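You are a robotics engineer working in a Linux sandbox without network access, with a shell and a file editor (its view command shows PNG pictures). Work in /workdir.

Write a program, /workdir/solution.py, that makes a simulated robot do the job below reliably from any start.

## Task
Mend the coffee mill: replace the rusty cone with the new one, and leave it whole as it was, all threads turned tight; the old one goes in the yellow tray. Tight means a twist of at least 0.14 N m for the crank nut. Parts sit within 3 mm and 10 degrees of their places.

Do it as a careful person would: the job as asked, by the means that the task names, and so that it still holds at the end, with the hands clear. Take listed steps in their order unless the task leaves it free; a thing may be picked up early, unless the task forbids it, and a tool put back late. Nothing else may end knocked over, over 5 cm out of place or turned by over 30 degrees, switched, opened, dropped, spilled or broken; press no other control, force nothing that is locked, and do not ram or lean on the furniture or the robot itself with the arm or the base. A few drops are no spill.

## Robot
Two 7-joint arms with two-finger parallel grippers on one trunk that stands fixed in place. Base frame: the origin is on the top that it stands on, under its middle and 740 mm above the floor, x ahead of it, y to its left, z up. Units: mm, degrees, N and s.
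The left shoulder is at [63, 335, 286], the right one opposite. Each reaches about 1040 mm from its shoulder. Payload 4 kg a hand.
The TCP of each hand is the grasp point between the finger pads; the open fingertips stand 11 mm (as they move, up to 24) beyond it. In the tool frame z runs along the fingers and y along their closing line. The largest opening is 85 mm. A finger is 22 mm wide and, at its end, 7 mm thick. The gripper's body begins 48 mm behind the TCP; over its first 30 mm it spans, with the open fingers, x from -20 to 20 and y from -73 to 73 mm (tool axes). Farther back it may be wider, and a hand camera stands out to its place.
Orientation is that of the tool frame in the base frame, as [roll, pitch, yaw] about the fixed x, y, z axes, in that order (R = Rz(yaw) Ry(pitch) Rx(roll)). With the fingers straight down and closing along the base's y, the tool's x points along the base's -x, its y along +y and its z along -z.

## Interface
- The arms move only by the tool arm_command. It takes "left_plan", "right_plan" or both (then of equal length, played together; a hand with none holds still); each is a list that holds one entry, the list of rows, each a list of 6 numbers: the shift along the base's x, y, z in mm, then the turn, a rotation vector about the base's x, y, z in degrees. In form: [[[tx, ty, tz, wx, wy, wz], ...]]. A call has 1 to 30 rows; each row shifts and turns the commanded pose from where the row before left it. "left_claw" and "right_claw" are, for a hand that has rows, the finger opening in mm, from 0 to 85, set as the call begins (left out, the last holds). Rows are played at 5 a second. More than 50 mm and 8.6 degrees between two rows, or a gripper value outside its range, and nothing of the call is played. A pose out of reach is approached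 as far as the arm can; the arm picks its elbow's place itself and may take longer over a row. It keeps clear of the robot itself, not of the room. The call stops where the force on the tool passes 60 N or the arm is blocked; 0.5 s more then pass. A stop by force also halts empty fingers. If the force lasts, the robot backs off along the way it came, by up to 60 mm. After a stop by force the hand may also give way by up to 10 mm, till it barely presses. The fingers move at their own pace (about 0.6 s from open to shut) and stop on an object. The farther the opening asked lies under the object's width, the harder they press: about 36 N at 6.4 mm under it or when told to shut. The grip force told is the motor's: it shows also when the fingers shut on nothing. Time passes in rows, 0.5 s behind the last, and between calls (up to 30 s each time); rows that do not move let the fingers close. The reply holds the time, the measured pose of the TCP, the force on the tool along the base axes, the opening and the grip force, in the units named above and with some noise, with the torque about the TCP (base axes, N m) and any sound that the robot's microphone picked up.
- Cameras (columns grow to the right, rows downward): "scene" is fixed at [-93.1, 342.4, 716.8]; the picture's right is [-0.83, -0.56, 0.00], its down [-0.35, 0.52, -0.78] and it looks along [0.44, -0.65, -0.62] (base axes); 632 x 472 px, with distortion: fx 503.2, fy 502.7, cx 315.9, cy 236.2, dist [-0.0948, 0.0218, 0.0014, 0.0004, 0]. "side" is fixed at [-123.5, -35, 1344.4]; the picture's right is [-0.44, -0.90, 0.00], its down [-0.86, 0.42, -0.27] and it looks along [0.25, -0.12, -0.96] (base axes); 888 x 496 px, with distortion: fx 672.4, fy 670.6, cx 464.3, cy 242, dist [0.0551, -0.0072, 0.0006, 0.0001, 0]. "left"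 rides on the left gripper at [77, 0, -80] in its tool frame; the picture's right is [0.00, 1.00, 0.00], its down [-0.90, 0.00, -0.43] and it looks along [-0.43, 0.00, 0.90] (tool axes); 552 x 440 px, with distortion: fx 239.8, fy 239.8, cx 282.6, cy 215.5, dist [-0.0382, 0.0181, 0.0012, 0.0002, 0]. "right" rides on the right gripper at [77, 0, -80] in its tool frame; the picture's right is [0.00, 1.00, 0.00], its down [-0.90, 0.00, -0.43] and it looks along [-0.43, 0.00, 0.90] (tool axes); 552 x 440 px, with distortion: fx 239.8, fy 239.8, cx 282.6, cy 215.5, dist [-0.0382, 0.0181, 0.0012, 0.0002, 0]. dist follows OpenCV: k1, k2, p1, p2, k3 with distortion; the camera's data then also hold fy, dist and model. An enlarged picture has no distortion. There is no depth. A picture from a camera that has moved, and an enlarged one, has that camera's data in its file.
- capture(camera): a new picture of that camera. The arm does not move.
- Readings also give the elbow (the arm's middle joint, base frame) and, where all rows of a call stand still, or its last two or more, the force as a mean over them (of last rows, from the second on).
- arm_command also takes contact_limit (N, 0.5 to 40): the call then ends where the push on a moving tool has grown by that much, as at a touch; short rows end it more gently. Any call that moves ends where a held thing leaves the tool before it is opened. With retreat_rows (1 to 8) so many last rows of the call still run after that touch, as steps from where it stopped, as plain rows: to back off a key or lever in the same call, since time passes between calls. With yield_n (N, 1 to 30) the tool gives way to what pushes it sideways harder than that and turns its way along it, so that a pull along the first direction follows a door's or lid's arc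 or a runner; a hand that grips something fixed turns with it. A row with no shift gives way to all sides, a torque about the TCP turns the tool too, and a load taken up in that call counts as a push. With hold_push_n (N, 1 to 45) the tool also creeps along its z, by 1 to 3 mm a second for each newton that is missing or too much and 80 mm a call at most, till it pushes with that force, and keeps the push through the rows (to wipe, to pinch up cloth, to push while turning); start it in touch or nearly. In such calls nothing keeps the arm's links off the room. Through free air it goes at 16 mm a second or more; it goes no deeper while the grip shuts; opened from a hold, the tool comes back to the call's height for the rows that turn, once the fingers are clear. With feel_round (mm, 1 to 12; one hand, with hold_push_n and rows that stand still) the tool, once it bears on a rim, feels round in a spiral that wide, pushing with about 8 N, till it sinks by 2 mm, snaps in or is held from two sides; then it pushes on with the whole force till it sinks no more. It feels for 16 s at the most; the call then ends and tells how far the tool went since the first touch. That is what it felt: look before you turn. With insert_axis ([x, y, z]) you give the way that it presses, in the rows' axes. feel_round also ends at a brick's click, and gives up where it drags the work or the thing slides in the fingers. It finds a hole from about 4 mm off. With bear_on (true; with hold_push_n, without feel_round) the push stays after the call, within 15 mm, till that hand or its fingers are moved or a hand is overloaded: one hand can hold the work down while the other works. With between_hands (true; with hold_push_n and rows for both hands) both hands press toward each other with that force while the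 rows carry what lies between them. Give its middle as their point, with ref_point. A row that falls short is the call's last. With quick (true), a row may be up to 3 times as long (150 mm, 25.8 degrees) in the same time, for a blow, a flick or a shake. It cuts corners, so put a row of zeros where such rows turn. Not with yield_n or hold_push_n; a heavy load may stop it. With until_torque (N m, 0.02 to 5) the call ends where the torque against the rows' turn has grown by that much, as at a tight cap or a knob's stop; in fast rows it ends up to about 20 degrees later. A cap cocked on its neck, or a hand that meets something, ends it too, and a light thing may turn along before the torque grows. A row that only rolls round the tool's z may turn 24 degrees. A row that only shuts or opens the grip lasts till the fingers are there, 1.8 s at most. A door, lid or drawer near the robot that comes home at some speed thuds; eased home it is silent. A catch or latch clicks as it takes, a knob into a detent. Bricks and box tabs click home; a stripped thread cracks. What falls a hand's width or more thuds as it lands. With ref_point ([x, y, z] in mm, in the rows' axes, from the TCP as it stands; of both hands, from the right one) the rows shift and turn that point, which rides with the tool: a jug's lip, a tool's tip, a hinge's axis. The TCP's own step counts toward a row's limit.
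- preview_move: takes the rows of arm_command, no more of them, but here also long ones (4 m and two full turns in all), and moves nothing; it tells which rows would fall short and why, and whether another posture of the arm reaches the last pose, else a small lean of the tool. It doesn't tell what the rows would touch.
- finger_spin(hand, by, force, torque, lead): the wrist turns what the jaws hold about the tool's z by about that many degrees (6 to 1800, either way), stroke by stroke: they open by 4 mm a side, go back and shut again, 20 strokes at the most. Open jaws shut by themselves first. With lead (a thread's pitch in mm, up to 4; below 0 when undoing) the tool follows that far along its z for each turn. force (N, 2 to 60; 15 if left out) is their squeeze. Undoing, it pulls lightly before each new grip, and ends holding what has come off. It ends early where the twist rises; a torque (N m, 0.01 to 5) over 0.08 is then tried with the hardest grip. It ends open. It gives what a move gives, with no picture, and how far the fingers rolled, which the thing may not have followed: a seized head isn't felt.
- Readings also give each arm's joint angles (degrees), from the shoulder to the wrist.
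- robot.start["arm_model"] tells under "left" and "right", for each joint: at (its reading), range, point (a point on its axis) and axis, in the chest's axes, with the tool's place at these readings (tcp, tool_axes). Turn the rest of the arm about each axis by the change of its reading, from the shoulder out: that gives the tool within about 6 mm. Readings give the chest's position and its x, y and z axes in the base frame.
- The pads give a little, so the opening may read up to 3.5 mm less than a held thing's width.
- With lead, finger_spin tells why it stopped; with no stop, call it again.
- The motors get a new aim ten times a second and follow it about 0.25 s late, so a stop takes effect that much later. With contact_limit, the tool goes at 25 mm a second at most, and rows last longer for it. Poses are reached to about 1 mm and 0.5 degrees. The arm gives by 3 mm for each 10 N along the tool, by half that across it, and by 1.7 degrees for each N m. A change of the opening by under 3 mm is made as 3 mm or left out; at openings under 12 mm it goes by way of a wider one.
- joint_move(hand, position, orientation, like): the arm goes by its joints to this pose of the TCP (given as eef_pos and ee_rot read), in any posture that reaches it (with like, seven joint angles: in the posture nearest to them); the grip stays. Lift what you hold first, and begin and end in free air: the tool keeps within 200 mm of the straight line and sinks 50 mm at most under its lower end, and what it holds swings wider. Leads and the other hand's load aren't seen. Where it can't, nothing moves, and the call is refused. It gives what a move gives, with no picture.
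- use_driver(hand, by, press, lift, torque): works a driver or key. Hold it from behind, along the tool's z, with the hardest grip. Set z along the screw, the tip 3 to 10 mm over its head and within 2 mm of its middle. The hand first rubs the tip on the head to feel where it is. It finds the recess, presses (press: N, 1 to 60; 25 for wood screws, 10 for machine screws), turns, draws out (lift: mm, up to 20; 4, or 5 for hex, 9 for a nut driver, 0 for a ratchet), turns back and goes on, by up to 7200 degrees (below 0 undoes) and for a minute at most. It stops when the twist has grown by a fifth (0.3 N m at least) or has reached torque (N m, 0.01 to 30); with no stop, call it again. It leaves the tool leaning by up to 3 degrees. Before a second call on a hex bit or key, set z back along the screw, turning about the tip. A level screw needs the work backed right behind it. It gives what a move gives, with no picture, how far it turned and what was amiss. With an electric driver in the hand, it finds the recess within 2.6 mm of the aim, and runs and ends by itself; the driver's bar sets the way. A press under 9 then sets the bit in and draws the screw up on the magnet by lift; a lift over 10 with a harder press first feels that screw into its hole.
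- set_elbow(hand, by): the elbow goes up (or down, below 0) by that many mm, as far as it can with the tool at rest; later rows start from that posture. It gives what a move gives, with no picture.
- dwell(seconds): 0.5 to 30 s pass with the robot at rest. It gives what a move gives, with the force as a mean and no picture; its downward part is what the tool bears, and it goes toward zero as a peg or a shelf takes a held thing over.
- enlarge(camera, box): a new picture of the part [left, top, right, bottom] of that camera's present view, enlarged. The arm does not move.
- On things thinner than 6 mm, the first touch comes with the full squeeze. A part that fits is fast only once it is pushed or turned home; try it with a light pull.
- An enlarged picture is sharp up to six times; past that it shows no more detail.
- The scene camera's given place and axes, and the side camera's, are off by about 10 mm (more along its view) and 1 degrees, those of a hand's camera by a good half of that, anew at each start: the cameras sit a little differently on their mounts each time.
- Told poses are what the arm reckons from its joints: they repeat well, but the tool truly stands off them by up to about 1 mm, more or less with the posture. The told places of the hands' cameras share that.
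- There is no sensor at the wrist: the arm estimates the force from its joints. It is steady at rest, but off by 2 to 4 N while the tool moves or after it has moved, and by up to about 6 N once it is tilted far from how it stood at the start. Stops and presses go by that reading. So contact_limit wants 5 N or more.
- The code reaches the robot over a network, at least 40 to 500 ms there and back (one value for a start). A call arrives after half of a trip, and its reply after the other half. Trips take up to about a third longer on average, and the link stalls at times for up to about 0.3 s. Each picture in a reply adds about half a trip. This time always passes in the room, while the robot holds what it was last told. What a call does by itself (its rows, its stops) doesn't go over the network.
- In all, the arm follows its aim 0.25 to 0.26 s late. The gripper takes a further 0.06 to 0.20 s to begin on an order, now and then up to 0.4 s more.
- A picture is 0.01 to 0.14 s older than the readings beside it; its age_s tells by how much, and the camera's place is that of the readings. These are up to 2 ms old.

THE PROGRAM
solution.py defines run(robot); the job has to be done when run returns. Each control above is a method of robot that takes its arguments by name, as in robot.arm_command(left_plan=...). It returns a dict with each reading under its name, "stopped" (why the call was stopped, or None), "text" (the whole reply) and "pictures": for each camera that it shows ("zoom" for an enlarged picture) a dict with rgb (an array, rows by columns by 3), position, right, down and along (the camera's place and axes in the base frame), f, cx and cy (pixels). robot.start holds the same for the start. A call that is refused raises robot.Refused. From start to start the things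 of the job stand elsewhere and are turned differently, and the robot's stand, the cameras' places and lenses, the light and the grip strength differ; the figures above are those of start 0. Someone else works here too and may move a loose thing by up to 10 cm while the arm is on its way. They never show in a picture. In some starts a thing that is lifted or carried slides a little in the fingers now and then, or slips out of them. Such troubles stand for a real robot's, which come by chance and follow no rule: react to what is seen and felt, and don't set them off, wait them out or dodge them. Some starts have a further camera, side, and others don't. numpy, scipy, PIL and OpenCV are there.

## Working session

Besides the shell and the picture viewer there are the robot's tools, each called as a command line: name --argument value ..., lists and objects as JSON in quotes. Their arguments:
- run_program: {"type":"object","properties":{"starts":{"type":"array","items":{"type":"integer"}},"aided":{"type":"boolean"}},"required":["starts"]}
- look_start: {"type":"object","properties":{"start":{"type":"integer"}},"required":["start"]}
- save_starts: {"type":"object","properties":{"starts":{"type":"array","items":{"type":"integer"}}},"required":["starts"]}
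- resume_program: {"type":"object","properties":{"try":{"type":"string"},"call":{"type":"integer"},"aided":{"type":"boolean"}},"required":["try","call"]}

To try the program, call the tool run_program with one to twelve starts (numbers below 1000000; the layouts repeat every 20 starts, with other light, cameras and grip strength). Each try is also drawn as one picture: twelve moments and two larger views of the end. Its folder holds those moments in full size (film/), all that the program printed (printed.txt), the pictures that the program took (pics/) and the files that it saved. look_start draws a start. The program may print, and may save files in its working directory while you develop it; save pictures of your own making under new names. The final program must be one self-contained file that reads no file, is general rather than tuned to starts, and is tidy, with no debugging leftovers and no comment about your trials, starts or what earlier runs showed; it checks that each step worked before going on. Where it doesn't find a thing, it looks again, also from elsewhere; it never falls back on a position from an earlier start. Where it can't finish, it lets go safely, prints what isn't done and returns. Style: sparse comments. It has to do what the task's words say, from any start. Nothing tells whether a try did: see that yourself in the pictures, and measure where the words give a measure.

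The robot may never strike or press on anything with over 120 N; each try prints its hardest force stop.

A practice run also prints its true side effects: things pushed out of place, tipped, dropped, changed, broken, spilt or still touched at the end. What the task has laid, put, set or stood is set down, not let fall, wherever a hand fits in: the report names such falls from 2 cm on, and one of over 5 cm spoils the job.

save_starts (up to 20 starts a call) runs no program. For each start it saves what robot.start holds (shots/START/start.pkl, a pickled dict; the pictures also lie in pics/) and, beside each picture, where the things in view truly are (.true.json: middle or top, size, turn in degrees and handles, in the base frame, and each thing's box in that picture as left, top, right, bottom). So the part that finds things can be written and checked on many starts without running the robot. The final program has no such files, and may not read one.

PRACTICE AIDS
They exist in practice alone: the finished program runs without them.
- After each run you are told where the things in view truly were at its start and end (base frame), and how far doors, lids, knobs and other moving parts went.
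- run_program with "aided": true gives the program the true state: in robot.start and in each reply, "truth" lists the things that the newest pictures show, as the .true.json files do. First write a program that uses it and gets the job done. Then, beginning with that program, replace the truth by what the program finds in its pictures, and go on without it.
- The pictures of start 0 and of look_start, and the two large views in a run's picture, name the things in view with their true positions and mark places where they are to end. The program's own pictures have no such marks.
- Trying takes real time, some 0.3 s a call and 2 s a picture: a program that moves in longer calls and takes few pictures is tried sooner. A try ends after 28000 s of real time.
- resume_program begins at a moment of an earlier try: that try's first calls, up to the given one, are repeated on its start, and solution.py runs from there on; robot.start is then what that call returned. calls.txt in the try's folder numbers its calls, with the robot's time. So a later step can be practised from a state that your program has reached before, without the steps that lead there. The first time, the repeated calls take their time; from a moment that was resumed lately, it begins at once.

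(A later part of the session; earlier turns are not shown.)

```bash
cd /workdir; cat src/d_room.py src/d_sgrasp.py src/e_arm.py
```

```text
# ---------------------------------------------------------------- free space

HOME = 275.0  # an arm swings freely with its wrist this near to its base


def table_colour(view):
    plain = cv2.blur(np.linalg.norm(view.layers - cv2.blur(view.layers, (7, 7)), axis=2), (7, 7)) < view.faint / 2
    points = grid(np.arange(120, 420, 5), np.arange(-250, 250, 5), [0])
    u, v = view.project(points[view.pick(plain, points)]).round().astype(int).T
    return np.median(view.layers[v, u], 0)


def plain_pixels(view, slack=1.0):
    """The pixels that are about as even and of about the same colour as the table."""
    zoom = max(view.f / 240, 1.0)
    soft = cv2.GaussianBlur(view.layers, (0, 0), 0.8 * zoom) - view.white
    gx, gy = (cv2.Sobel(soft, cv2.CV_32F, i, 1 - i) * zoom / 8 for i in (1, 0))
    even = np.sqrt((gx * gx + gy * gy).sum(2)) < 0.03 * slack
    return even & (np.hypot(soft[..., 1], soft[..., 2]) < 0.045 * slack ** 2) & (np.abs(soft[..., 0]) < 0.9 * slack)


def bare_table(view, hidden):
    """The pixels that show nothing but the table top."""
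    opened = ndimage.binary_opening(plain_pixels(view) & ~hidden, iterations=round(2 * max(view.f / 240, 1.0)))
    labels, _ = ndimage.label(opened)
    areas = np.bincount(labels.ravel())
    areas[0] = 0
    return (areas > 0.25 * areas.max())[labels]


class Room:
    """For each cell of the table, a height above which the pictures have shown it to be free."""
    STEP, LEVELS, UNSEEN, MARGIN = 6.0, (0, 15, 30, 50, 75, 100, 140, 200), 290.0, 22.0
    CORNER, CELLS = np.array([-240.0, -780.0]), (190, 260)

    def __init__(self, homes):
        self.cells = grid(*(c + self.STEP * np.arange(n) for c, n in zip(self.CORNER, self.CELLS)), [0])
        self.height = np.full(self.CELLS, self.UNSEEN)
        self.home = np.any([self.disc(centre, HOME + 110) for centre in homes], 0)
        self.update()

    def disc(self, centre, radius):
        return np.linalg.norm(self.cells[:, :2] - centre[:2], axis=1).reshape(self.CELLS) < radius

    def update(self):
        self.tall, self.wide = (ndimage.grey_dilation(self.height, size=size) for size in (2, 7))
        self.outside = ndimage.distance_transform_edt(~self.filled(self.home | (self.height == 0))) * self.STEP
        self.inland = ndimage.distance_transform_edt(self.filled(self.height == 0)) * self.STEP

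    def filled(self, cells):
        """The convex hull of these cells."""
        hull = np.zeros(self.CELLS, np.uint8)
        if cells.any():
            cv2.fillConvexPoly(hull, cv2.convexHull(cv2.findNonZero(np.uint8(cells))), 1)
        return hull > 0

    def carve(self, view, free):
        for z in self.LEVELS:
            seen = view.pick(free, self.cells + Z * z).reshape(self.CELLS)
            self.height[seen] = np.minimum(self.height[seen], z)
        self.update()

    def block(self, centre, radius, height):
        inside = self.disc(centre, radius)
        self.height[inside] = np.maximum(self.height[inside], height)
        self.update()

    def index(self, points):
        cell = ((points[..., :2] - self.CORNER) / self.STEP).round().astype(int).clip(0, np.subtract(self.CELLS, 1))
        return cell[..., 0], cell[..., 1]

    def skyline(self, known):
        """The heights of the known things."""
        height = np.zeros(self.CELLS, np.float32)
        for points in sorted((p for item in known for p in pieces(*item)), key=lambda p: p[:, 2].max()):
            cv2.fillConvexPoly(height, cv2.convexHull(np.int32(np.c_[self.index(points)[::-1]])), points[:, 2].max())
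        return height

    def gaps(self, known):
        """How far each cell lies from anything but bare table."""
        return ndimage.distance_transform_edt(np.maximum(self.skyline(known), self.height) <= 0) * self.STEP

    def roof(self, known, berth):
        """The heights to stay above: well clear of the known things, and `berth` cells aside of all else."""
        return self.MARGIN + np.maximum(ndimage.grey_dilation(self.skyline(known), size=9),
                                        ndimage.grey_dilation(self.height, size=2 * berth + 1))

    def arch(self, poses, points, roof):
        """The poses, raised in one arch just so far that the points stay above the roof."""
        world = swept(poses, points)
        z = poses[:, 2, 3] + (roof[self.index(world)] - world[..., 2]).max(1).clip(0)
        arched = poses.copy()
        arched[:, 2, 3] = np.minimum(np.maximum.accumulate(z), np.maximum.accumulate(z[::-1])[::-1])
        return arched

    def trespass(self, poses, points):
        """For each pose, how far the points go out to where a wall may be."""
        return self.outside[self.index(swept(poses, points))].max(1)

    def crowding(self, poses, points):
        """For each pose, a cost for the points that come into or near space not known to be free."""
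        world = swept(poses, points)
        cell, z = self.index(world), world[..., 2]
        touch = (z < self.tall[cell] - 0.5).sum(1)
        near = ((z < self.wide[cell] + 10) & (self.wide[cell] > 0)).sum(1)
        return 12 * (touch > 0) + 4 * touch + np.sqrt(near) + 2 * self.outside[cell].max(1)


# ---------------------------------------------------------------- grasps

INFEASIBLE, STEEPEST = 1000.0, np.cos(np.radians(62))

# `way` is the tool's pose and `middle` the point between the pads, both in the part's frame.
# `kind` is the number of the pinch, the tilt about its closing line, and the side that the camera is on.
Grasp = namedtuple("Grasp", "kind way middle width opening plain")


def plain_grasp(part, yaw):
    middle, half, axis, _ = PINCHES[part.shape][0]
    width, kind = 2 * half[axis], (0, 0, 0 if part.round else yaw)
    return Grasp(kind, backed(tool(middle, yaw), fingertip(width) - 7), np.array(middle), width, round(width + 15), True)


def squeeze(poses, points, known):
    """For each pose, a cost for how near the points come to the table and to the known things."""
    world = swept(poses, points)
    gap = clearance(world, known, 10).min(1)
    return np.where((gap < 0.7) | (world[..., 2].min(1) < 1.1), INFEASIBLE, (10 - gap) ** 2 / 9)


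@lru_cache(maxsize=None)
def families(part):
    """All grasps of a part. Those of a family differ only in where the pads lie: (grasp, ways, costs)."""
    found, offsets = [], grid((0, -4, 4, -8, 8, -11, 11), [0], (7, 5.5, 4, 2.5, 1, -1.5, 10))
    for number, (middle, half, axis, demerit) in enumerate(PINCHES[part.shape]):
        width, tip = 2 * half[axis], fingertip(2 * half[axis])
        patch = grid(*[np.linspace(-h, h, 7) if i != axis else [0] for i, h in enumerate(half)])
        for tilt in range(0, 360, 10):
            R = turn((90 * Z, 0 * Z, 90 * X)[axis]) @ tool(middle, 0, tilt)[:3, :3]
            ways = np.array([frame(middle + R @ (offset - Z * tip), R) for offset in offsets])
            x, _, z = np.moveaxis(patch @ R - offsets[:, None], 2, 0)
            bite = np.minimum(11 - np.abs(x), -z).max(1)
            clash = clearance(swept(ways, finger_points(round(width + 3), 3)), [(part.shape, np.eye(4))], 1).min(1) < 0.3
            costs = demerit + np.abs(offsets[:, 0]) / 3 + np.abs(offsets[:, 2] - 7) / 2 + 1.5 * (7 - bite).clip(0)
            fine = (bite > 2.8) & ~clash
            turned = [standing(yaw=a) @ ways for a in range(0, 360, 15)] if part.round else [ways, ways @ standing(yaw=180)]
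            for side, each in enumerate(turned if fine.any() else []):
                kind = number, tilt, 0 if part.round else side
                found.append((Grasp(kind, None, np.array(middle), width, 0, number == tilt == 0), each[fine], costs[fine]))
    return found


def loose_grasps(part, known, room):
    """The best grasp of each family for a part that lies among the known things, with its cost."""
    found = []
    for grasp, ways, costs in families(part):
        poses = part.pose @ ways
        if poses[0, 2, 2] < -STEEPEST:
            openings = round(grasp.width + 15), round(grasp.width + 8)
            total = np.array([costs + 2 * i + squeeze(poses, points, known) + room.crowding(poses, points) / 20
                              for i, points in enumerate(finger_points(opening, 7) for opening in openings)])
            i, j = np.unravel_index(total.argmin(), total.shape)
            if total[i, j] < INFEASIBLE:
                grasp = grasp._replace(way=ways[j], opening=openings[i], plain=grasp.plain and costs[j] < 1.6)
                again = sum(15 + 10 * (kind[1] == grasp.kind[1]) for kind, leaning in part.tried
                            if kind[0] == grasp.kind[0] and abs(leaning - lean(part.pose)) < 15)
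                found.append((total[i, j] + again, grasp))
    return found


def slide_off(T):
    """The level shift by which the hand first leaves a part that it has let go with one finger under it."""
    return -20 * unit(T[:3, 2] * [1, 1, 0]) * (abs(T[2, 1]) > 0.55)


@lru_cache(maxsize=None)
def outcomes(part):
    """For each direction of the compass that may point down: the weight's height at rest, and a cost for the lean."""
    leans = np.degrees(np.arccos((part.ends @ part.ends[-1]).clip(-1, 1)))
    costs = 50 * (leans > 10) + leans / 1.5
    return (((part.hull - part.weight) @ part.ends.T).max(0),
            np.array([costs[near].mean() for near in COMPASS.query_ball_point(COMPASS.data, 0.2)]))


def releases(part, grasp, care):
    """Ways to let go over a level top, with the hand steep or flat: (cost, pose). `care` weighs how upright the part ends."""
    held, opening = inverse(grasp.way), round(grasp.width + 8)
    downs = np.vstack([-(held @ inverse(part.rest))[:3, 2], COMPASS.data[COMPASS.data[:, 2] > STEEPEST]])
    level = np.max([(apply(held, part.hull) @ downs.T).max(0), (finger_points(opening, 7) @ downs.T).max(0) + 1.2,
                    (palm_points(opening, 40) @ downs.T).max(0) + 12], 0)
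    own = downs @ held[:3, :3]
    height, outcome = (each[COMPASS.query(own)[1]] for each in outcomes(part))
    fall = level - downs @ apply(held, part.weight) - height
    tilt = np.degrees(np.arccos(downs[:, 2].clip(-1, 1)))
    cost = tilt / 8 + fall + (fall - 12).clip(0) ** 2 + care * (outcome + 32 * (2 * downs[:, 1]).clip(-1, 1) ** 2)
    cost += 8 * (np.arange(len(downs)) > 0)
    found = []
    for i in {np.where((tilt < limit) & (downs[:, 0] > -0.73), cost, np.inf).argmin() for limit in (15, 40, 62)}:
        T = part.lying(own[i])
        T[2, 3] = level[i] - downs[i] @ held[:3, 3]
        found.append((cost[i], shifted(T, -apply(T, part.shape.middle) * [1, 1, 0])))
    return found


# ---------------------------------------------------------------- the arms

WRIST, UPPER_ARM, FOREARM = 309.5, 420.8, 314.4


class Hindered(Exception):
    """A step did not go as planned, and may be tried again."""


class Bumped(Hindered):
    """The hand has met something on its way to `goal`, in what was thought to be free air."""

    def __init__(self, arm, goal):
        super().__init__(f"the {arm.name} hand has run into something")
        self.goal = goal


class Dropped(Exception):
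    """A part has left the fingers; the arguments are the arm and the part."""


class Unfinished(Exception):
    """The job cannot go on."""


class Beyond(Unfinished):
    """A thing is out of sight or out of the fingers' reach."""


def rows_of(poses):
    return np.array([np.r_[B[:3, 3] - A[:3, 3], rotvec(B @ inverse(A))] for A, B in zip(poses, poses[1:])])


def paced(poses, pace=45.0):
    """One pose for each row along these poses, at most `pace` mm apart, with a gentle start and end."""
    rows = rows_of(poses)
    effort = np.max([np.linalg.norm(rows[:, :3], axis=1) / pace, np.linalg.norm(rows[:, 3:], axis=1) / 8.4], 0)
    marks = np.r_[0, np.cumsum(effort + 1e-6)]
    n = int(1.58 * marks[-1]) + 1
    at = np.interp(marks[-1] * (1 - np.cos(np.arange(1, n) * np.pi / n)) / 2, marks, np.arange(len(marks)))
    steps = [(poses[int(i)], rows[int(i)] * (i % 1)) for i in at]
    return [frame(T[:3, 3] + step[:3], turn(step[3:]) @ T[:3, :3]) for T, step in steps] + [poses[-1]]


class Arm:
    def __init__(self, robot, readings, name):
        self.robot, self.readings, self.name = robot, readings, name
        joints = robot.start["arm_model"][name]["point"]
        self.shoulder = np.add(readings["chest position"], (*joints[0][:2], joints[1][2]))
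        self.side = np.sign(self.shoulder[1])
        self.lens = robot.start["pictures"][name]
        self.mount, self.white, self.pad_sights = CAMERA, 0.0, []
        self.aim = self.pose
        self.part = self.grasp = self.held = self.easy = None
        self.balks = 0

    def read(self, what):
        return np.array(self.readings[f"{self.name}_{what}"], float)

    @property
    def pose(self):
        return frame(self.read("eef_pos"), Rotation.from_euler("xyz", self.read("ee_rot"), degrees=True).as_matrix())

    @property
    def opening(self):
        return float(self.read("grip_width"))

    def call(self, control, **arguments):
        reply = getattr(self.robot, control)(**arguments)
        self.readings.update({key: value for key, value in reply.items() if key != "pictures"})
        if "hand" in arguments:
            self.aim = self.pose
        return reply

    # moving

    def play(self, poses, claw=None, **options):
        """Follow the poses, one to a row. Tells why the arm stopped short, if it did."""
        if claw is not None:
            options[f"{self.name}_claw"] = float(claw)
        for i in range(0, len(poses), 30):
            chunk = poses[i:i + 30]
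            reply = self.call("arm_command", **{f"{self.name}_plan": [rows_of([self.aim, *chunk]).tolist()]}, **options)
            stop = reply["stopped"] or ("out of reach" if "out of reach" in reply["text"] else None)
            self.aim = self.pose if stop or "hold_push_n" in options else chunk[-1]
            if self.part and (self.opening < self.grasp.width - 6 or "left the tool" in (stop or "")):
                part, self.part = self.part, None
                part.pose = standing(*(self.pose @ self.held)[:2, 3])
                raise Dropped(self, part)
            if stop:
                return stop
        return None

    def follow(self, poses, claw=None):
        stop = self.play(poses, claw)
        if "force" in (stop or "") or np.linalg.norm(self.read("wrist_force")) > 16:
            self.loosen()
            self.play(paced([self.aim, shifted(self.aim, 60 * Z)], 8), contact_limit=15)
            raise Bumped(self, poses[-1])
        if stop:
            raise Hindered(f"the {self.name} arm stopped: {stop}")

    def line(self, goal, pace=45.0, claw=None):
        self.follow(paced([self.aim, goal], pace), claw)

    def settle(self, goal):
        """Go to the goal as exactly as the arm's steps of a millimetre allow."""
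        self.line(goal)
        for _ in range(2):
            error = (goal - self.pose)[:3, 3]
            if np.abs(error).max() > 0.7:
                self.aim = shifted(goal, -error.round())
                self.follow([goal])

    def feel(self, goal, limit, **options):
        """Go slowly towards the goal. Tells whether something was in the way."""
        n = int(apart(self.aim, goal) / 4) + 1
        step = (goal[:3, 3] - self.aim[:3, 3]) / n
        poses = [frame(self.aim[:3, 3] + i * step, goal[:3, :3]) for i in range(1, n + 1)]
        return self.play(poses, contact_limit=limit, **options) is not None

    def grip(self, opening):
        self.play([self.aim], opening)

    def release(self, opening):
        self.part = None
        self.grip(opening)

    def loosen(self):
        """Let go of anything that is gripped but not carried."""
        if not self.part and self.read("gripper_force") > 5:
            self.grip(min(self.opening + 12, 85))

    def polar(self, T):
        """A pose as the wrist's distance and bearing, the TCP's height, and the tool's lean and roll."""
        wrist = apply(T, (0, 0, -WRIST)) - self.shoulder
        R = turn(-Z * bearing(wrist)) @ T[:3, :3]
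        tip = between(-Z, R[:, 2])
        return np.array([np.hypot(*wrist[:2]), bearing(wrist), T[2, 3], *tip[:2], bearing((turn(-tip) @ R)[:, 0])])

    def from_polar(self, out, azimuth, z, tip_x, tip_y, roll):
        R = turn(Z * azimuth) @ turn((tip_x, tip_y, 0)) @ tool((0, 0, 0), roll)[:3, :3]
        return frame((*(self.shoulder + out * heading(azimuth) + WRIST * R[:, 2])[:2], z), R)

    def stance(self):
        """The present pose in polar form, with the roll counted the way that the wrist has really turned."""
        here = self.polar(self.aim)
        if abs(here[5]) > 130 and here[5] * self.read("joint angles")[6] * self.side > 0:
            here[5] -= 360 * np.sign(here[5])
        return here

    def swing(self, goal, bulge=0.0):
        """A way round the arm's own base, on which the wrist keeps clear of the end of its roll."""
        a, b = self.stance(), self.polar(goal)
        n = int((apart(self.aim, goal) + 2 * abs(bulge) + 2 * np.abs(b - a)[[1, 3, 4, 5]].sum()) / 12) + 2
        return np.array([self.from_polar(*(a + t * (b - a) + np.eye(6)[0] * bulge * np.sin(np.pi * t)))
                         for t in np.linspace(0, 1, n)])

    def reaches(self, poses):
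        marks = [self.aim, *poses[::-1][::len(poses) // 25 + 1][::-1]]
        return "every row is in reach" in self.robot.preview_move(**{f"{self.name}_plan": [rows_of(marks).tolist()]})["text"]

    def raise_elbow(self):
        wrist, elbow = apply(self.pose, (0, 0, -WRIST)) - self.shoulder, self.read("elbow") - self.shoulder
        if abs(elbow @ heading(bearing(wrist) + 90)) > 120:
            self.call("set_elbow", hand=self.name, by=200)

    def unwind(self):
        """Rise by any way that is left, and go back by the joints to a posture in which the arm moves freely."""
        self.call("set_elbow", hand=self.name, by=200)
        inward = unit((self.shoulder - self.aim[:3, 3]) * [1, 1, 0])
        ways = [paced([self.aim, raised(shifted(self.aim, aside), 380)], 20) for aside in (0, 120 * X, 120 * inward)]
        self.play(next((way for way in ways if self.reaches(way)), ways[0]), contact_limit=20)
        if self.pose[2, 3] > 260:
            position, orientation, joints = self.easy
            with suppress(self.robot.Refused):
                self.call("joint_move", hand=self.name, position=position, orientation=orientation, like=joints)

    def strain(self, poses):
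        """How hard each pose is for the arm: 0 in the middle of its range, 1 at its ends."""
        def angle(a, b):
            return np.degrees(np.arccos(np.clip((unit(a) * unit(b)).sum(-1), -1, 1)))

        along = poses[:, :3, 2]
        wrist = poses[:, :3, 3] - WRIST * along - self.shoulder
        out, far = np.linalg.norm(wrist[:, :2], axis=1), np.linalg.norm(wrist, axis=1)
        pitch = np.arctan2(wrist[:, 2], out) - np.arccos(np.clip(
            (far ** 2 + FOREARM ** 2 - UPPER_ARM ** 2) / (2 * far * FOREARM), -1, 1))
        outward = unit(wrist * [1, 1, 0])
        forearm = outward * np.cos(pitch)[:, None] + Z * np.sin(pitch)[:, None]
        hinge, bend = np.cross(forearm, along), angle(forearm, along)
        return np.max([(far - 480) / 235, (440 - far) / 175, (340 - out) / 130, (bend - 70) / 42, (60 - bend) / 45,
                       angle(hinge, np.cross(Z, outward)) / 70, angle(hinge, -poses[:, :3, 1]) / 122,
                       (angle(outward, heading(30 * self.side)) - 90) / 28], 0)

    def links(self):
        joints = [self.shoulder * [1, 1, 0], self.shoulder, self.read("elbow"), apply(self.pose, (0, 0, -WRIST)),
                  apply(self.pose, (0, 0, -60))]
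        ball = lathe([(38, -45), (60, 0), (38, 45)], n=8)
        return [np.vstack([ball + a, ball + b]) for a, b in zip(joints, joints[1:])]

    # looking

    def enlarge(self, box):
        return self.robot.enlarge(camera=self.name, box=[int(round(b)) for b in box])["pictures"]["zoom"]

    def closeup(self, points, margin):
        """An enlarged picture of these points of the tool's frame, with a margin in mm."""
        local = apply(inverse(self.mount), points)
        depth = np.maximum(local[:, 2:], 20)
        pixels = local[:, :2] / depth * self.lens["f"] + [self.lens["cx"], self.lens["cy"]]
        size = np.array(self.lens["rgb"].shape[1::-1])
        low, high = pixels.min(0).clip(0, size), pixels.max(0).clip(0, size)
        half = np.clip((((high - low) / 2 + margin * self.lens["f"] / depth.mean()) / size).max(), 1 / 11, 0.5) * size
        middle = ((low + high) / 2).clip(half, size - half)
        return self.enlarge([*(middle - half), *(middle + half)])

    def view(self, picture):
        return View(picture, self.pose @ self.mount, [(gripper(round(self.opening)), self.pose)], self.white)

    def see(self, points, margin=8.0):
        return self.view(self.closeup(apply(inverse(self.pose), points), margin))

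    def see_all(self, sharp=False):
        height, width = self.lens["rgb"].shape[:2]
        picture = self.enlarge([0, 0, width, height])
        if sharp:
            corners = grid([0, width / 2], [0, 0.4 * height])
            picture = stitch([self.enlarge([u, v, u + width / 2, v + height / 2]) for u, v in corners], picture)
        return self.view(picture)

    def calibrate(self):
        """Find the camera's place on the hand from the look of the finger pads."""
        self.grip(85)
        shape = pads(self.opening)
        self.mount = CAMERA
        view = View(self.closeup(np.vstack(shape.pieces[0]), 14), CAMERA)
        shifts = grid(span(13, 1.5), span(13, 1.5), span(24, 3))
        self.mount = CAMERA @ frame(shifts[scan(view, shape, np.eye(4), -shifts @ CAMERA[:3, :3].T, 1.2).argmax()])
        sights = [(View(self.closeup(plate, 7), self.mount), shape, (), np.eye(4)) for plate in shape.pieces[0]]
        self.grip(30)
        shape = pads(self.opening)
        sights.append((View(self.closeup(np.vstack(shape.pieces[0]), 7), self.mount), shape, (), np.eye(4)))
        self.grip(85)
        self.mount = self.mount @ adjust(sights, np.eye(4), (0,) * 6, 2.5, mount_spread=(3, 3, 5, 0.5, 0.5, 0.5))[1]
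        self.pad_sights = sights
        return np.mean([agreement([view], shape, np.eye(4))[0] for view, shape, _, _ in sights]) > 0.42
```

```bash
cd /workdir; sed -n 1,420p src/f_job.py
```

```text
# ---------------------------------------------------------------- the job

CARRY, HOVER, SWEEP = 195.0, 70.0, 190.0
AREA = ((450, 0), (250, 330), (250, -330), (60, 170), (60, -170), (450, 300), (450, -300))
LIKELY, SURE = 0.34, 0.5

Plan = namedtuple("Plan", "arm grasp target pose")


class Job:
    def __init__(self, robot):
        readings = dict(robot.start)
        self.arms = [Arm(robot, readings, name) for name in ("left", "right")]
        self.room = Room([arm.shoulder for arm in self.arms])
        lit = (-2.5, 1.0)
        self.mill = Thing("mill", joined((MILL, standing()), (SHAFT, standing())), 180,
                          np.vstack([square(47, 47, 50.5), square(35, 35, RIM)]), [lit, (0.3, 1.4), (-0.15, 0.3)])
        self.tray = Thing("tray", TRAY, 180, square(30, 24, TRAY_FLOOR), [lit, (0.04, 0.35), (0.2, 1.1)], TRAY_WALLS)
        skirt = np.vstack([ring(12.3, 8, n=6), ring(6.7, 31, n=4)])
        self.rusty = Part("rusty cone", CONE, 40, skirt, [(-3, 0.2), (0.1, 0.6), (0.0, 0.28)], standing(z=50), 11.5 * Z)
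        self.new = Part("new cone", CONE, 40, skirt, [(-2.5, 1.3), (-0.1, 0.12), (-0.1, 0.1)], standing(z=50), 11.5 * Z)
        self.bar = Part("bridge bar", BAR, 180, grid((-42, -30, -18, 18, 30, 42), [0], [9]),
                        [(-3, -0.2), (-0.06, 0.14), (-0.08, 0.1)], standing(z=RIM), 5.4 * Z)
        self.crank = Part("crank", CRANK, 360, ring(5, 33, KNOB_X, n=6), [lit, (0.08, 0.35), (0.08, 0.36)],
                          standing(z=102, yaw=-90), (45, 0, 17))
        self.nut = Part("crank nut", NUT, 0, ring(9, 13, n=8), [lit, (0.06, 0.42), (0.2, 0.9)],
                        standing(z=NUT_LOOSE), 10.8 * Z)
        self.nut.seat = standing(z=NUT_TIGHT)
        self.things = [self.mill, self.tray, self.rusty, self.new, self.bar, self.crank, self.nut]
        self.whole = [self.new, self.bar, self.crank, self.nut]
        self.mounted = [self.rusty, self.bar, self.nut]
        self.fallen = {}  # parts yet to be picked up, each with the height of the stack that hinders it
        self.arm, self.barred, self.troubles = None, [], 0
        self.studied = self.tight = self.stopping = False

    # what stands where

    @property
    def holder(self):
        return next((arm for arm in self.arms if arm.part), None)

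    def around(self, *without):
        held = [arm.part for arm in self.arms]
        return [(thing.body, thing.pose) for thing in self.things
                if thing.pose is not None and thing not in without and thing not in held]

    def screens(self, thing, T):
        """What may hide the thing if it stands at T."""
        held = [(arm.part.body, arm.pose @ arm.held) for arm in self.arms if arm.part not in (None, thing)]
        if thing is self.mill:
            return held + [(part.body, T @ part.seat) for part in self.mounted]
        return held + self.around(thing)

    def note(self, thing, T):
        if thing.period == 180 and thing.pose is not None:
            spin = bearing((inverse(T) @ thing.pose)[:, 0])
            T = T @ standing(yaw=spin - wrap(spin, 90 if thing is self.mill else 180))
        if thing.views:
            T = shifted(T, -Z * min(apply(T, thing.hull)[:, 2].min(), 0))
        thing.pose, thing.lost = T, False
        if thing is self.mill:
            for part in self.mounted:
                part.pose = T @ part.seat

    def hidden(self, arm, view):
        """The pixels that the robot itself and its load take up."""
        load = pieces(arm.part.shape, arm.pose @ arm.held) if arm.part else []
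        links = [link for other in self.arms for link in other.links()[:2 if other is arm else 4]]
        links = [link for link in links if apply(inverse(view.pose), link)[:, 2].min() > 30]
        return view.stencil(pieces(*view.screens[0]) + load + links, grow=round(view.f / 80))

    def map_room(self, arm, view):
        hidden = self.hidden(arm, view)
        sure = self.around(*(thing for thing in self.things if thing.lost))
        known = view.stencil([p for item in sure for p in pieces(*item)], grow=round(view.f / 35))
        self.room.carve(view, (bare_table(view, hidden) | known) & ~hidden)
        self.room.block(np.zeros(2), 58, 700)
        for other in self.arms:
            self.room.block(other.shoulder, 52, 700)

    # finding things

    def examine(self, arm, thing, T, reach):
        """Fit a thing that rests near T to a close-up. Gives how well it fits, and its pose."""
        view = arm.see(apply(T, thing.shape.bulk), reach + 4)
        screens = self.screens(thing, T)
        blur = max(0.7, thing.shape.radius / 60)
        shifts = grid(span(reach, blur), span(reach, blur), [0])
        spins = [T @ standing(yaw=a) for a in yaws(thing, 5)] if thing.round else [
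            frame(T[:3, 3], turn(Z * a) @ T[:3, :3]) for a in span(reach, 2)]
        scores = np.array([scan(view, thing.shape, S, shifts, blur, screens) for S in spins])
        i, j = np.unravel_index(scores.argmax(), scores.shape)
        T = fit([view], thing.shape, shifted(spins[i], shifts[j]), (2, 2, 0.3 * (thing is self.mill), 0, 0, 3), 2, screens)
        return self.quality(view, thing, T), T

    def quality(self, view, thing, T):
        screens = self.screens(thing, T)
        share, length = agreement([view], thing.shape, T, screens)
        return share * min(1.0, length / (2.5 * thing.shape.radius), 0.3 + 2 * colour_share(view, thing, T, screens))

    def pick_out(self, arm, view, thing, centre, reach):
        """Look for the thing in a wide view. Gives how well the best find fits, and its pose."""
        blur = 1.6 if thing.shape.radius < 40 else 3.0
        cells = grid(span(reach, 1.2 * blur), span(reach, 1.2 * blur), [0]) + (*centre[:2], 0)
        cells = cells[view.covers(view.project(cells), -20)]
        rests = [standing(yaw=a) for a in yaws(thing, 20 if thing.round else 5)]
        best = 0.0, None
        for T in spot(view, thing, cells, rests, blur, bare_table(view, self.hidden(arm, view)), count=5):
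            best = max(best, self.examine(arm, thing, T, 4), key=lambda found: found[0])
            if best[0] > SURE:
                break
        return best

    def search(self, thing):
        """Look for an upright thing from one side after another, first round the place where it was last."""
        print(f"Looking for the {thing.name}.")
        last, eyes = [] if thing.pose is None else [thing.pose[:2, 3]] * 3, []
        for place in [*last, *AREA]:
            arm = self.go_and_see(np.array([*place, 0.0]), 380, eyes)
            if arm:
                view = arm.see_all(sharp=True)
                quality, T = self.pick_out(arm, view, thing, place, 200)
                if quality > LIKELY + 0.05:
                    self.note(thing, T)
                    self.map_room(arm, view)
                    return
        raise Beyond(f"the {thing.name} is not to be seen")

    def sight(self, arm, part):
        view = arm.see_all(sharp=True)
        self.map_room(arm, view)
        explained = [view.stencil(pieces(thing.shape, thing.pose), 3) & view.coloured(thing)
                     for thing in self.things[1:] if thing is not part]
        return Sight(view, part, self.around(part), self.hidden(arm, view), np.any(explained, 0))

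    def hunt(self, part):
        """Look for a part that may lie any way up, from several sides of one place after another."""
        print(f"Looking for the {part.name}.")
        if part in self.mounted:
            self.mounted.remove(part)
        hints = np.array([self.mill.pose @ standing(z=z, yaw=a) for z in range(50, 126, 3) for a in yaws(part, 5)])
        last = apply(part.pose, part.shape.middle)[:2]
        for place, looks in [(last, 6), *[(place, 3) for place in AREA]]:
            hunt, eyes = Hunt(part, self.room, self.around(part)), []
            centre = aim = np.array([*place, 60.0 * (np.linalg.norm(place - self.mill.pose[:2, 3]) < 80)])
            for needed in (np.inf, 1.2, 0.84, 0.78, 0.72, 0.68)[:looks]:
                arm = self.go_and_see(aim, 250 if looks > 3 else 330, eyes)
                if not arm:
                    continue
                score, T = hunt.add(self.sight(arm, part), centre, hints)
                if score > needed:
                    return self.found(part, T, [sight.view for sight in hunt.sights])
                aim = apply(T, part.shape.middle) if score > 0.62 else centre
        raise Beyond(f"the {part.name} is not to be seen")

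    def found(self, part, T, views):
        part.views = views
        self.note(part, T)
        seat = inverse(self.mill.pose) @ T
        if np.hypot(*apply(seat, 8 * Z)[:2]) < 6 and lean(seat) < 25 and seat[2, 3] < SHAFT_TOP:
            part.seat = standing(z=seat[2, 3], yaw=bearing(seat[:, 0])) if lean(seat) < 9 else seat
            part.views = []
            self.mounted.append(part)
            self.note(self.mill, self.mill.pose)

    def look_again(self, arm, thing):
        """Check where a thing lies before it is touched."""
        if thing.views:
            view, screens = arm.see(apply(thing.pose, thing.shape.bulk)), self.screens(thing, thing.pose)
            T = fit([*thing.views, view], thing.shape, thing.pose, (1, 1, 1, 3, 3, 3), 2, screens, pivot=thing.shape.middle)
            share, length = agreement([view], thing.shape, T, screens)
            there = share > LIKELY - 0.06 or length < 2 * thing.shape.radius
        else:
            quality, T = self.examine(arm, thing, thing.pose, 6)
            there = quality > LIKELY
        if not there:
            thing.lost = True
            raise Hindered(f"the {thing.name} was not where it had been")
        self.note(thing, T)

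    def check_hold(self, arm):
        """Measure how the part lies in the fingers. Tells whether it lies about as it was thought to."""
        part, T = arm.part, arm.pose @ arm.held
        view = arm.see(apply(T, part.shape.bulk), 9)
        pivot = arm.grasp.middle
        about = frame(apply(T, pivot), arm.pose[:3, :3])
        shifts = grid(span(8, 0.7), [0], span(8, 0.7))
        starts = [T]
        for pitch in span(24, 6):
            S = nudge(T, np.array([0, 0, 0, 0, pitch, 0]), about)
            moves = shifts @ about[:3, :3].T
            starts.append(shifted(S, moves[scan(view, part.shape, S, moves, 0.7).argmax()]))
        starts = [T] + sorted(starts[1:], key=lambda S: -agreement([view], part.shape, S, slack=0.7)[0])[:3]
        spread = (1.0, 0.3, 0.7, 0.4, 1.5, 0.6)
        fits = [fit([view], part.shape, S, spread, 1.5, axes=about, pivot=pivot) for S in starts]
        slides = [(np.linalg.norm(apply(S, pivot) - apply(T, pivot)), askew(S, T)) for S in fits]
        S = fits[np.argmax([agreement([view], part.shape, S)[0] for S in fits] - np.dot(slides, (0.013, 0.005)))]
        # One picture tells little along the line of sight, and a part that slides goes down.
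        seen, ray = apply(S, pivot) - apply(T, pivot), unit(apply(T, pivot) - view.eye)
        leeway = 0.4 * np.eye(3) + np.outer(Z, Z) * (0.3 + 4 * np.linalg.norm(np.cross(seen, ray)) ** 2)
        slide = leeway @ np.linalg.solve(leeway + 0.1 * np.eye(3) + 6 * np.outer(ray, ray), seen)
        arm.held = inverse(arm.pose) @ shifted(S, slide - seen)
        return np.linalg.norm(slide) < 5 and askew(S, T) < 9

    # moving about

    def cost(self, arm, poses, opening, known, backs=(0, 30, HOVER), prior=0.0, slide=0.0):
        """What speaks against each tool pose and the straight way to it. Of many poses, only the likeliest are tried."""
        strain = np.max([arm.strain(backed(poses, by)) for by in backs], 0)
        total = prior + 10 * strain.clip(0) ** 3 + INFEASIBLE * (strain > 1) + (0 if self.arm in (None, arm) else 8)
        for T in self.barred:
            total += 20 * (np.linalg.norm((poses - T)[:, :3] * [200, 200, 200, 1], axis=(1, 2)) < 110)
        order = np.argsort(total)
        tried, total[order[100:]] = order[:100][total[order[:100]] < INFEASIBLE], INFEASIBLE
        if len(tried):
            coarse, fine = (np.vstack([hand_points(opening, detail) - Z * by + slide * (by > 0) for by in backs])
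                            for detail in (False, len(poses) <= 24))
            total[tried] += self.room.crowding(poses[tried], coarse) + squeeze(poses[tried], fine, known)
        return total

    def park(self, arm):
        goal = arm.from_polar(HOME, 80 * arm.side, 450, 0, 0, 0)
        if apart(arm.pose, goal) > 40:
            self.route(arm, goal)

    def route(self, arm, goal, claw=None):
        """Up, across and down, by a way that clears everything; a part is carried low."""
        arm.loosen()
        arm.aim = start = arm.pose
        points = hand_points(max(round(arm.opening), claw or 0))
        if arm.part:
            points = np.vstack([points, apply(arm.held, arm.part.points)])
        ways, roofs = [], {berth: self.room.roof(self.around(), berth) for berth in (4, 2, 0)}
        for bulge in (0, -40, 50, -80, 100, -130):
            level = arm.swing(goal, bulge)
            for berth, floor in product(roofs, [42] if arm.part else [42, 160]):
                across = self.room.arch(level, points, roofs[berth].clip(floor))
                risk = 20 * self.room.trespass(across, points).max() - 40 * berth - 1.3 * floor
                ways.append((across[:, 2, 3].max() + abs(bulge) + risk, [start, *across, goal]))
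        for _, way in sorted(ways, key=lambda item: item[0]):
            path = paced(way, 32 if arm.part else 45)
            if arm.reaches(path):
                arm.follow(path, claw)
                arm.balks = 0
                return arm.raise_elbow()
        arm.balks += 1
        if arm.balks % 2 == 0:
            arm.unwind()
        self.barred.append(goal)
        raise Hindered(f"the {arm.name} arm has no clear way")

    def travel(self, arm, goal, claw=None):
        for other in self.arms:
            if other is not arm:
                self.park(other)
        self.route(arm, goal, claw)

    def go_and_see(self, point, distance, eyes):
        """Aim a hand's camera at the point, from a side that differs from the earlier `eyes`. Gives the arm, or None."""
        poses = np.array([tool((0, 0, 0), yaw, tilt) for yaw in range(0, 360, 15) for tilt in (0, 15, 30, 45)])
        poses[:, :3, 3] = point - poses[:, :3, :3] @ apply(CAMERA, Z * distance)
        lenses = (poses @ CAMERA)[:, :3, 3]
        seen = sum(14 * np.exp(-(np.linalg.norm(lenses - eye, axis=1) / (0.45 * distance)) ** 2) for eye in eyes)
        arms = [self.holder] if self.holder else self.arms
        costs = np.array([self.cost(arm, poses, 85, self.around(), (0, -20), seen) for arm in arms])
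        i, j = np.unravel_index(costs.argmin(), costs.shape)
        if costs[i, j] >= INFEASIBLE:
            return None
        eyes.append(lenses[j])
        try:
            self.travel(arms[i], poses[j], None if arms[i].part else 85)
        except Bumped:
            raise
        except Hindered:
            return None
        return arms[i]

    # choosing a grasp and a place

    def free_spots(self, part, lying):
        """Poses on bare table near the mill, within easy reach of the working arm, and their costs."""
        gaps = self.room.gaps(self.around(part) + [(CRANK, self.mill.pose @ self.crank.home)])
        places = grid(span(420, 20), span(420, 20), [0]) + self.mill.pose[:3, 3] * [1, 1, 0]
        away = np.linalg.norm(places - self.mill.pose[:3, 3], axis=1)
        reach = np.linalg.norm((places - self.arm.shoulder)[:, :2], axis=1)
        cell = self.room.index(places)
        keep = (away > 140) & (reach > 290) & (reach < 610) & (gaps[cell] > 30) & (places[:, 0] > 115)
        spins = np.array([standing(yaw=a) @ lying for a in range(0, 360, 20)])
        poses = np.repeat(spins[None], keep.sum(), 0)
        poses[..., :3, 3] += places[keep, None]
        poses = poses.reshape(-1, 4, 4)
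        gap = gaps[self.room.index(swept(poses, part.points[::3]))].min(1)
        cost = away / 40 + ((reach - 450) / 110) ** 2 + ((140 - self.room.inland[cell]).clip(0) / 25) ** 2
        cost = np.repeat(cost[keep], len(spins)) + ((62 - gap).clip(0) / 10) ** 2
        return poses[gap > 15], cost[gap > 15]

    def places(self, part, target, lying):
        """The poses in which the part may be let go there, and their costs."""
        if target == "aside":
            return self.free_spots(part, lying)
        if target == "tray":
            return np.array([self.tray.pose @ standing(z=TRAY_FLOOR, yaw=a) @ lying for a in range(0, 360, 15)]), 0.0
        spins = np.arange(0, 360, part.period or 15)
        poses = np.array([self.mill.pose @ part.home @ standing(yaw=a) for a in spins])
        return poses, (spins > 0) * (0.0 if part.round else 18.0)

    def sequel(self, part, poses):
        """For a part let go in each of these poses, what speaks against taking it up again from the side of its top."""
        R = poses[0, :3, :3]
        top = turn(between(R @ part.ends[COMPASS.query(-R[2])[1]], -Z)) @ R[:, 2]
        yaw, tilt = (bearing(R[:, 0]), 0) if top[2] > 0.95 else (bearing(-top), 42)
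        again = poses @ inverse(poses[0]) @ backed(tool(apply(poses[0], plain_grasp(part, 0).middle), yaw, tilt), 25)
        costs = []
        for side in (0, 180):
            T = again @ standing(yaw=side)
            fitting = self.mill.pose @ part.home @ plain_grasp(part, side).way
            useless = part.period == 360 and not tilt and self.arm.strain(fitting[None])[0] > 0.95
            costs.append(10 * self.arm.strain(T).clip(0) ** 4 + self.room.crowding(T, palm_points(40, 40)) + 30 * useless)
        return np.min(costs, 0).clip(max=30)

    def grasps(self, part, hovering=None):
        """The ways to take the part, with a first guess of their costs: (cost, arm, grasp)."""
        if self.holder:
            way, grasp = inverse(self.holder.held), self.holder.grasp
            return [(0.0, self.holder, grasp._replace(way=way, plain=grasp.plain and lean(way) > 171))]
        if part in self.mounted:
            ways = [(0.0, plain_grasp(part, yaw)) for yaw in range(0, 360, 15 if part.round else 180)]
        else:
            ways = loose_grasps(part, self.around(part), self.room)
        poses, options = np.array([part.pose @ grasp.way for _, grasp in ways]).reshape(-1, 4, 4), []
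        for arm in [self.arm] if part in self.mounted else self.arms:
            for (cost, grasp), T, strain in zip(ways, poses, arm.strain(poses)):
                if strain < 1:
                    cost += (180 - lean(T)) / 6 + 10 * max(strain, 0) ** 3 + 8 * (arm is not self.arm)
                    if hovering:
                        change = askew(T, arm.pose) if arm is hovering else 180
                        cost += change / 10 if change < 25 else 30
                    options.append((cost, arm, grasp))
        return options

    def pick_cost(self, arm, part, grasp):
        """What speaks against taking the part so, and against drawing it out along the fingers."""
        if arm.part:
            return 0.0
        T = part.pose @ grasp.way
        way_out = np.array([shifted(part.pose, -T[:3, 2] * by) for by in range(6, 70, 8)])
        if part not in self.mounted and clearance(swept(way_out, part.points), self.around(part), 0).min() < -1.5:
            return INFEASIBLE
        return self.cost(arm, T[None], grasp.opening, self.around(), (0, 7, 15, 25, 38, 52, HOVER))[0]

    def put_costs(self, arm, part, grasp, target, lying):
        poses, prior = self.places(part, target, lying)
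        if not len(poses):
            return poses, prior
        if target == "aside" and (part is self.due() or not grasp.plain):
            prior = prior + self.sequel(part, poses)
        tools, known = poses @ grasp.way, [] if target == "mill" else self.around(part)
        slide = slide_off(tools[0]) @ tools[0, :3, :3]
        return poses, self.cost(arm, tools, round(grasp.width + 8), known, (0, 25, 48, HOVER), prior, slide)

    def plan(self, part, hovering=None):
        """Who takes the part how, and where it is put; by way of the table if no one grasp serves both ends."""
        where, options = self.destination(part), []
        stalls = sum(abs(leaning - lean(part.pose)) < 15 for _, leaning in part.tried[:-1 if self.holder else None])
        for cost, arm, grasp in self.grasps(part, hovering):
            if where == "mill" and grasp.plain and arm is self.arm:
                options.append((cost, arm, grasp, where, None))
            for target in ("tray", "aside") if where == "tray" else ("aside",):
                for last, lying in releases(part, grasp, 0.1 if target == "tray" else 1.0):
                    idle = abs(lean(lying) - lean(part.pose)) < 22
                    options.append((cost + last + 30 * (target != where) + 25 * stalls * idle, arm, grasp, target, lying))
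        best, least, served, picks = None, INFEASIBLE, [], {}
        for cost, arm, grasp, target, lying in sorted(options, key=lambda option: option[0]):
            key = arm, grasp.kind, target, lying is None or round(lean(lying @ grasp.way))
            if cost >= least or len(served) > (30 if best else 150):
                break
            if served.count(key) > 2:
                continue
            if (arm, id(grasp)) not in picks:
                picks[arm, id(grasp)] = self.pick_cost(arm, part, grasp)
            cost += picks[arm, id(grasp)]
            if cost < least:
                served.append(key)
                poses, costs = self.put_costs(arm, part, grasp, target, lying)
                if cost + costs.min(initial=INFEASIBLE) < least:
                    best, least = Plan(arm, grasp, target, poses[costs.argmin()]), cost + costs.min()
        if not best:
            raise Beyond(f"no hand can get at the {part.name}")
        return best

    # taking and putting

    def take(self, part):
        base = self.mill if part in self.mounted else part
        arm, grasp, _, _ = self.plan(part)
        self.travel(arm, backed(part.pose @ grasp.way, HOVER), grasp.opening)
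        self.look_again(arm, base)
        taker, grasp, _, _ = self.plan(part, arm)
        goal = part.pose @ grasp.way
        if taker is not arm or askew(goal, arm.pose) > 25:
            self.barred.append(backed(arm.aim, -HOVER))
            raise Hindered(f"the {part.name} calls for another grasp")
        arm.line(backed(goal, HOVER), claw=grasp.opening)
        arm.settle(backed(goal, 28))
        self.look_again(arm, base)
        if part.round and not part.views:
            goal = shifted(goal, apply(part.pose, grasp.middle) - apply(goal @ inverse(grasp.way), grasp.middle))
        else:
            goal = part.pose @ grasp.way
        arm.settle(backed(goal, 28))
        arm.feel(goal, 10)
        if (goal - arm.pose)[:3, 3] @ goal[:3, 2] > 2.3:
            self.give_up(arm, part, grasp, f"the fingers met something on the way to the {part.name}")
        arm.settle(goal)
        arm.grip(0)
        if not -4 < arm.opening - grasp.width < 2.5:
            arm.grip(grasp.opening)
            self.give_up(arm, part, grasp, f"the fingers did not close on the {part.name}")
```

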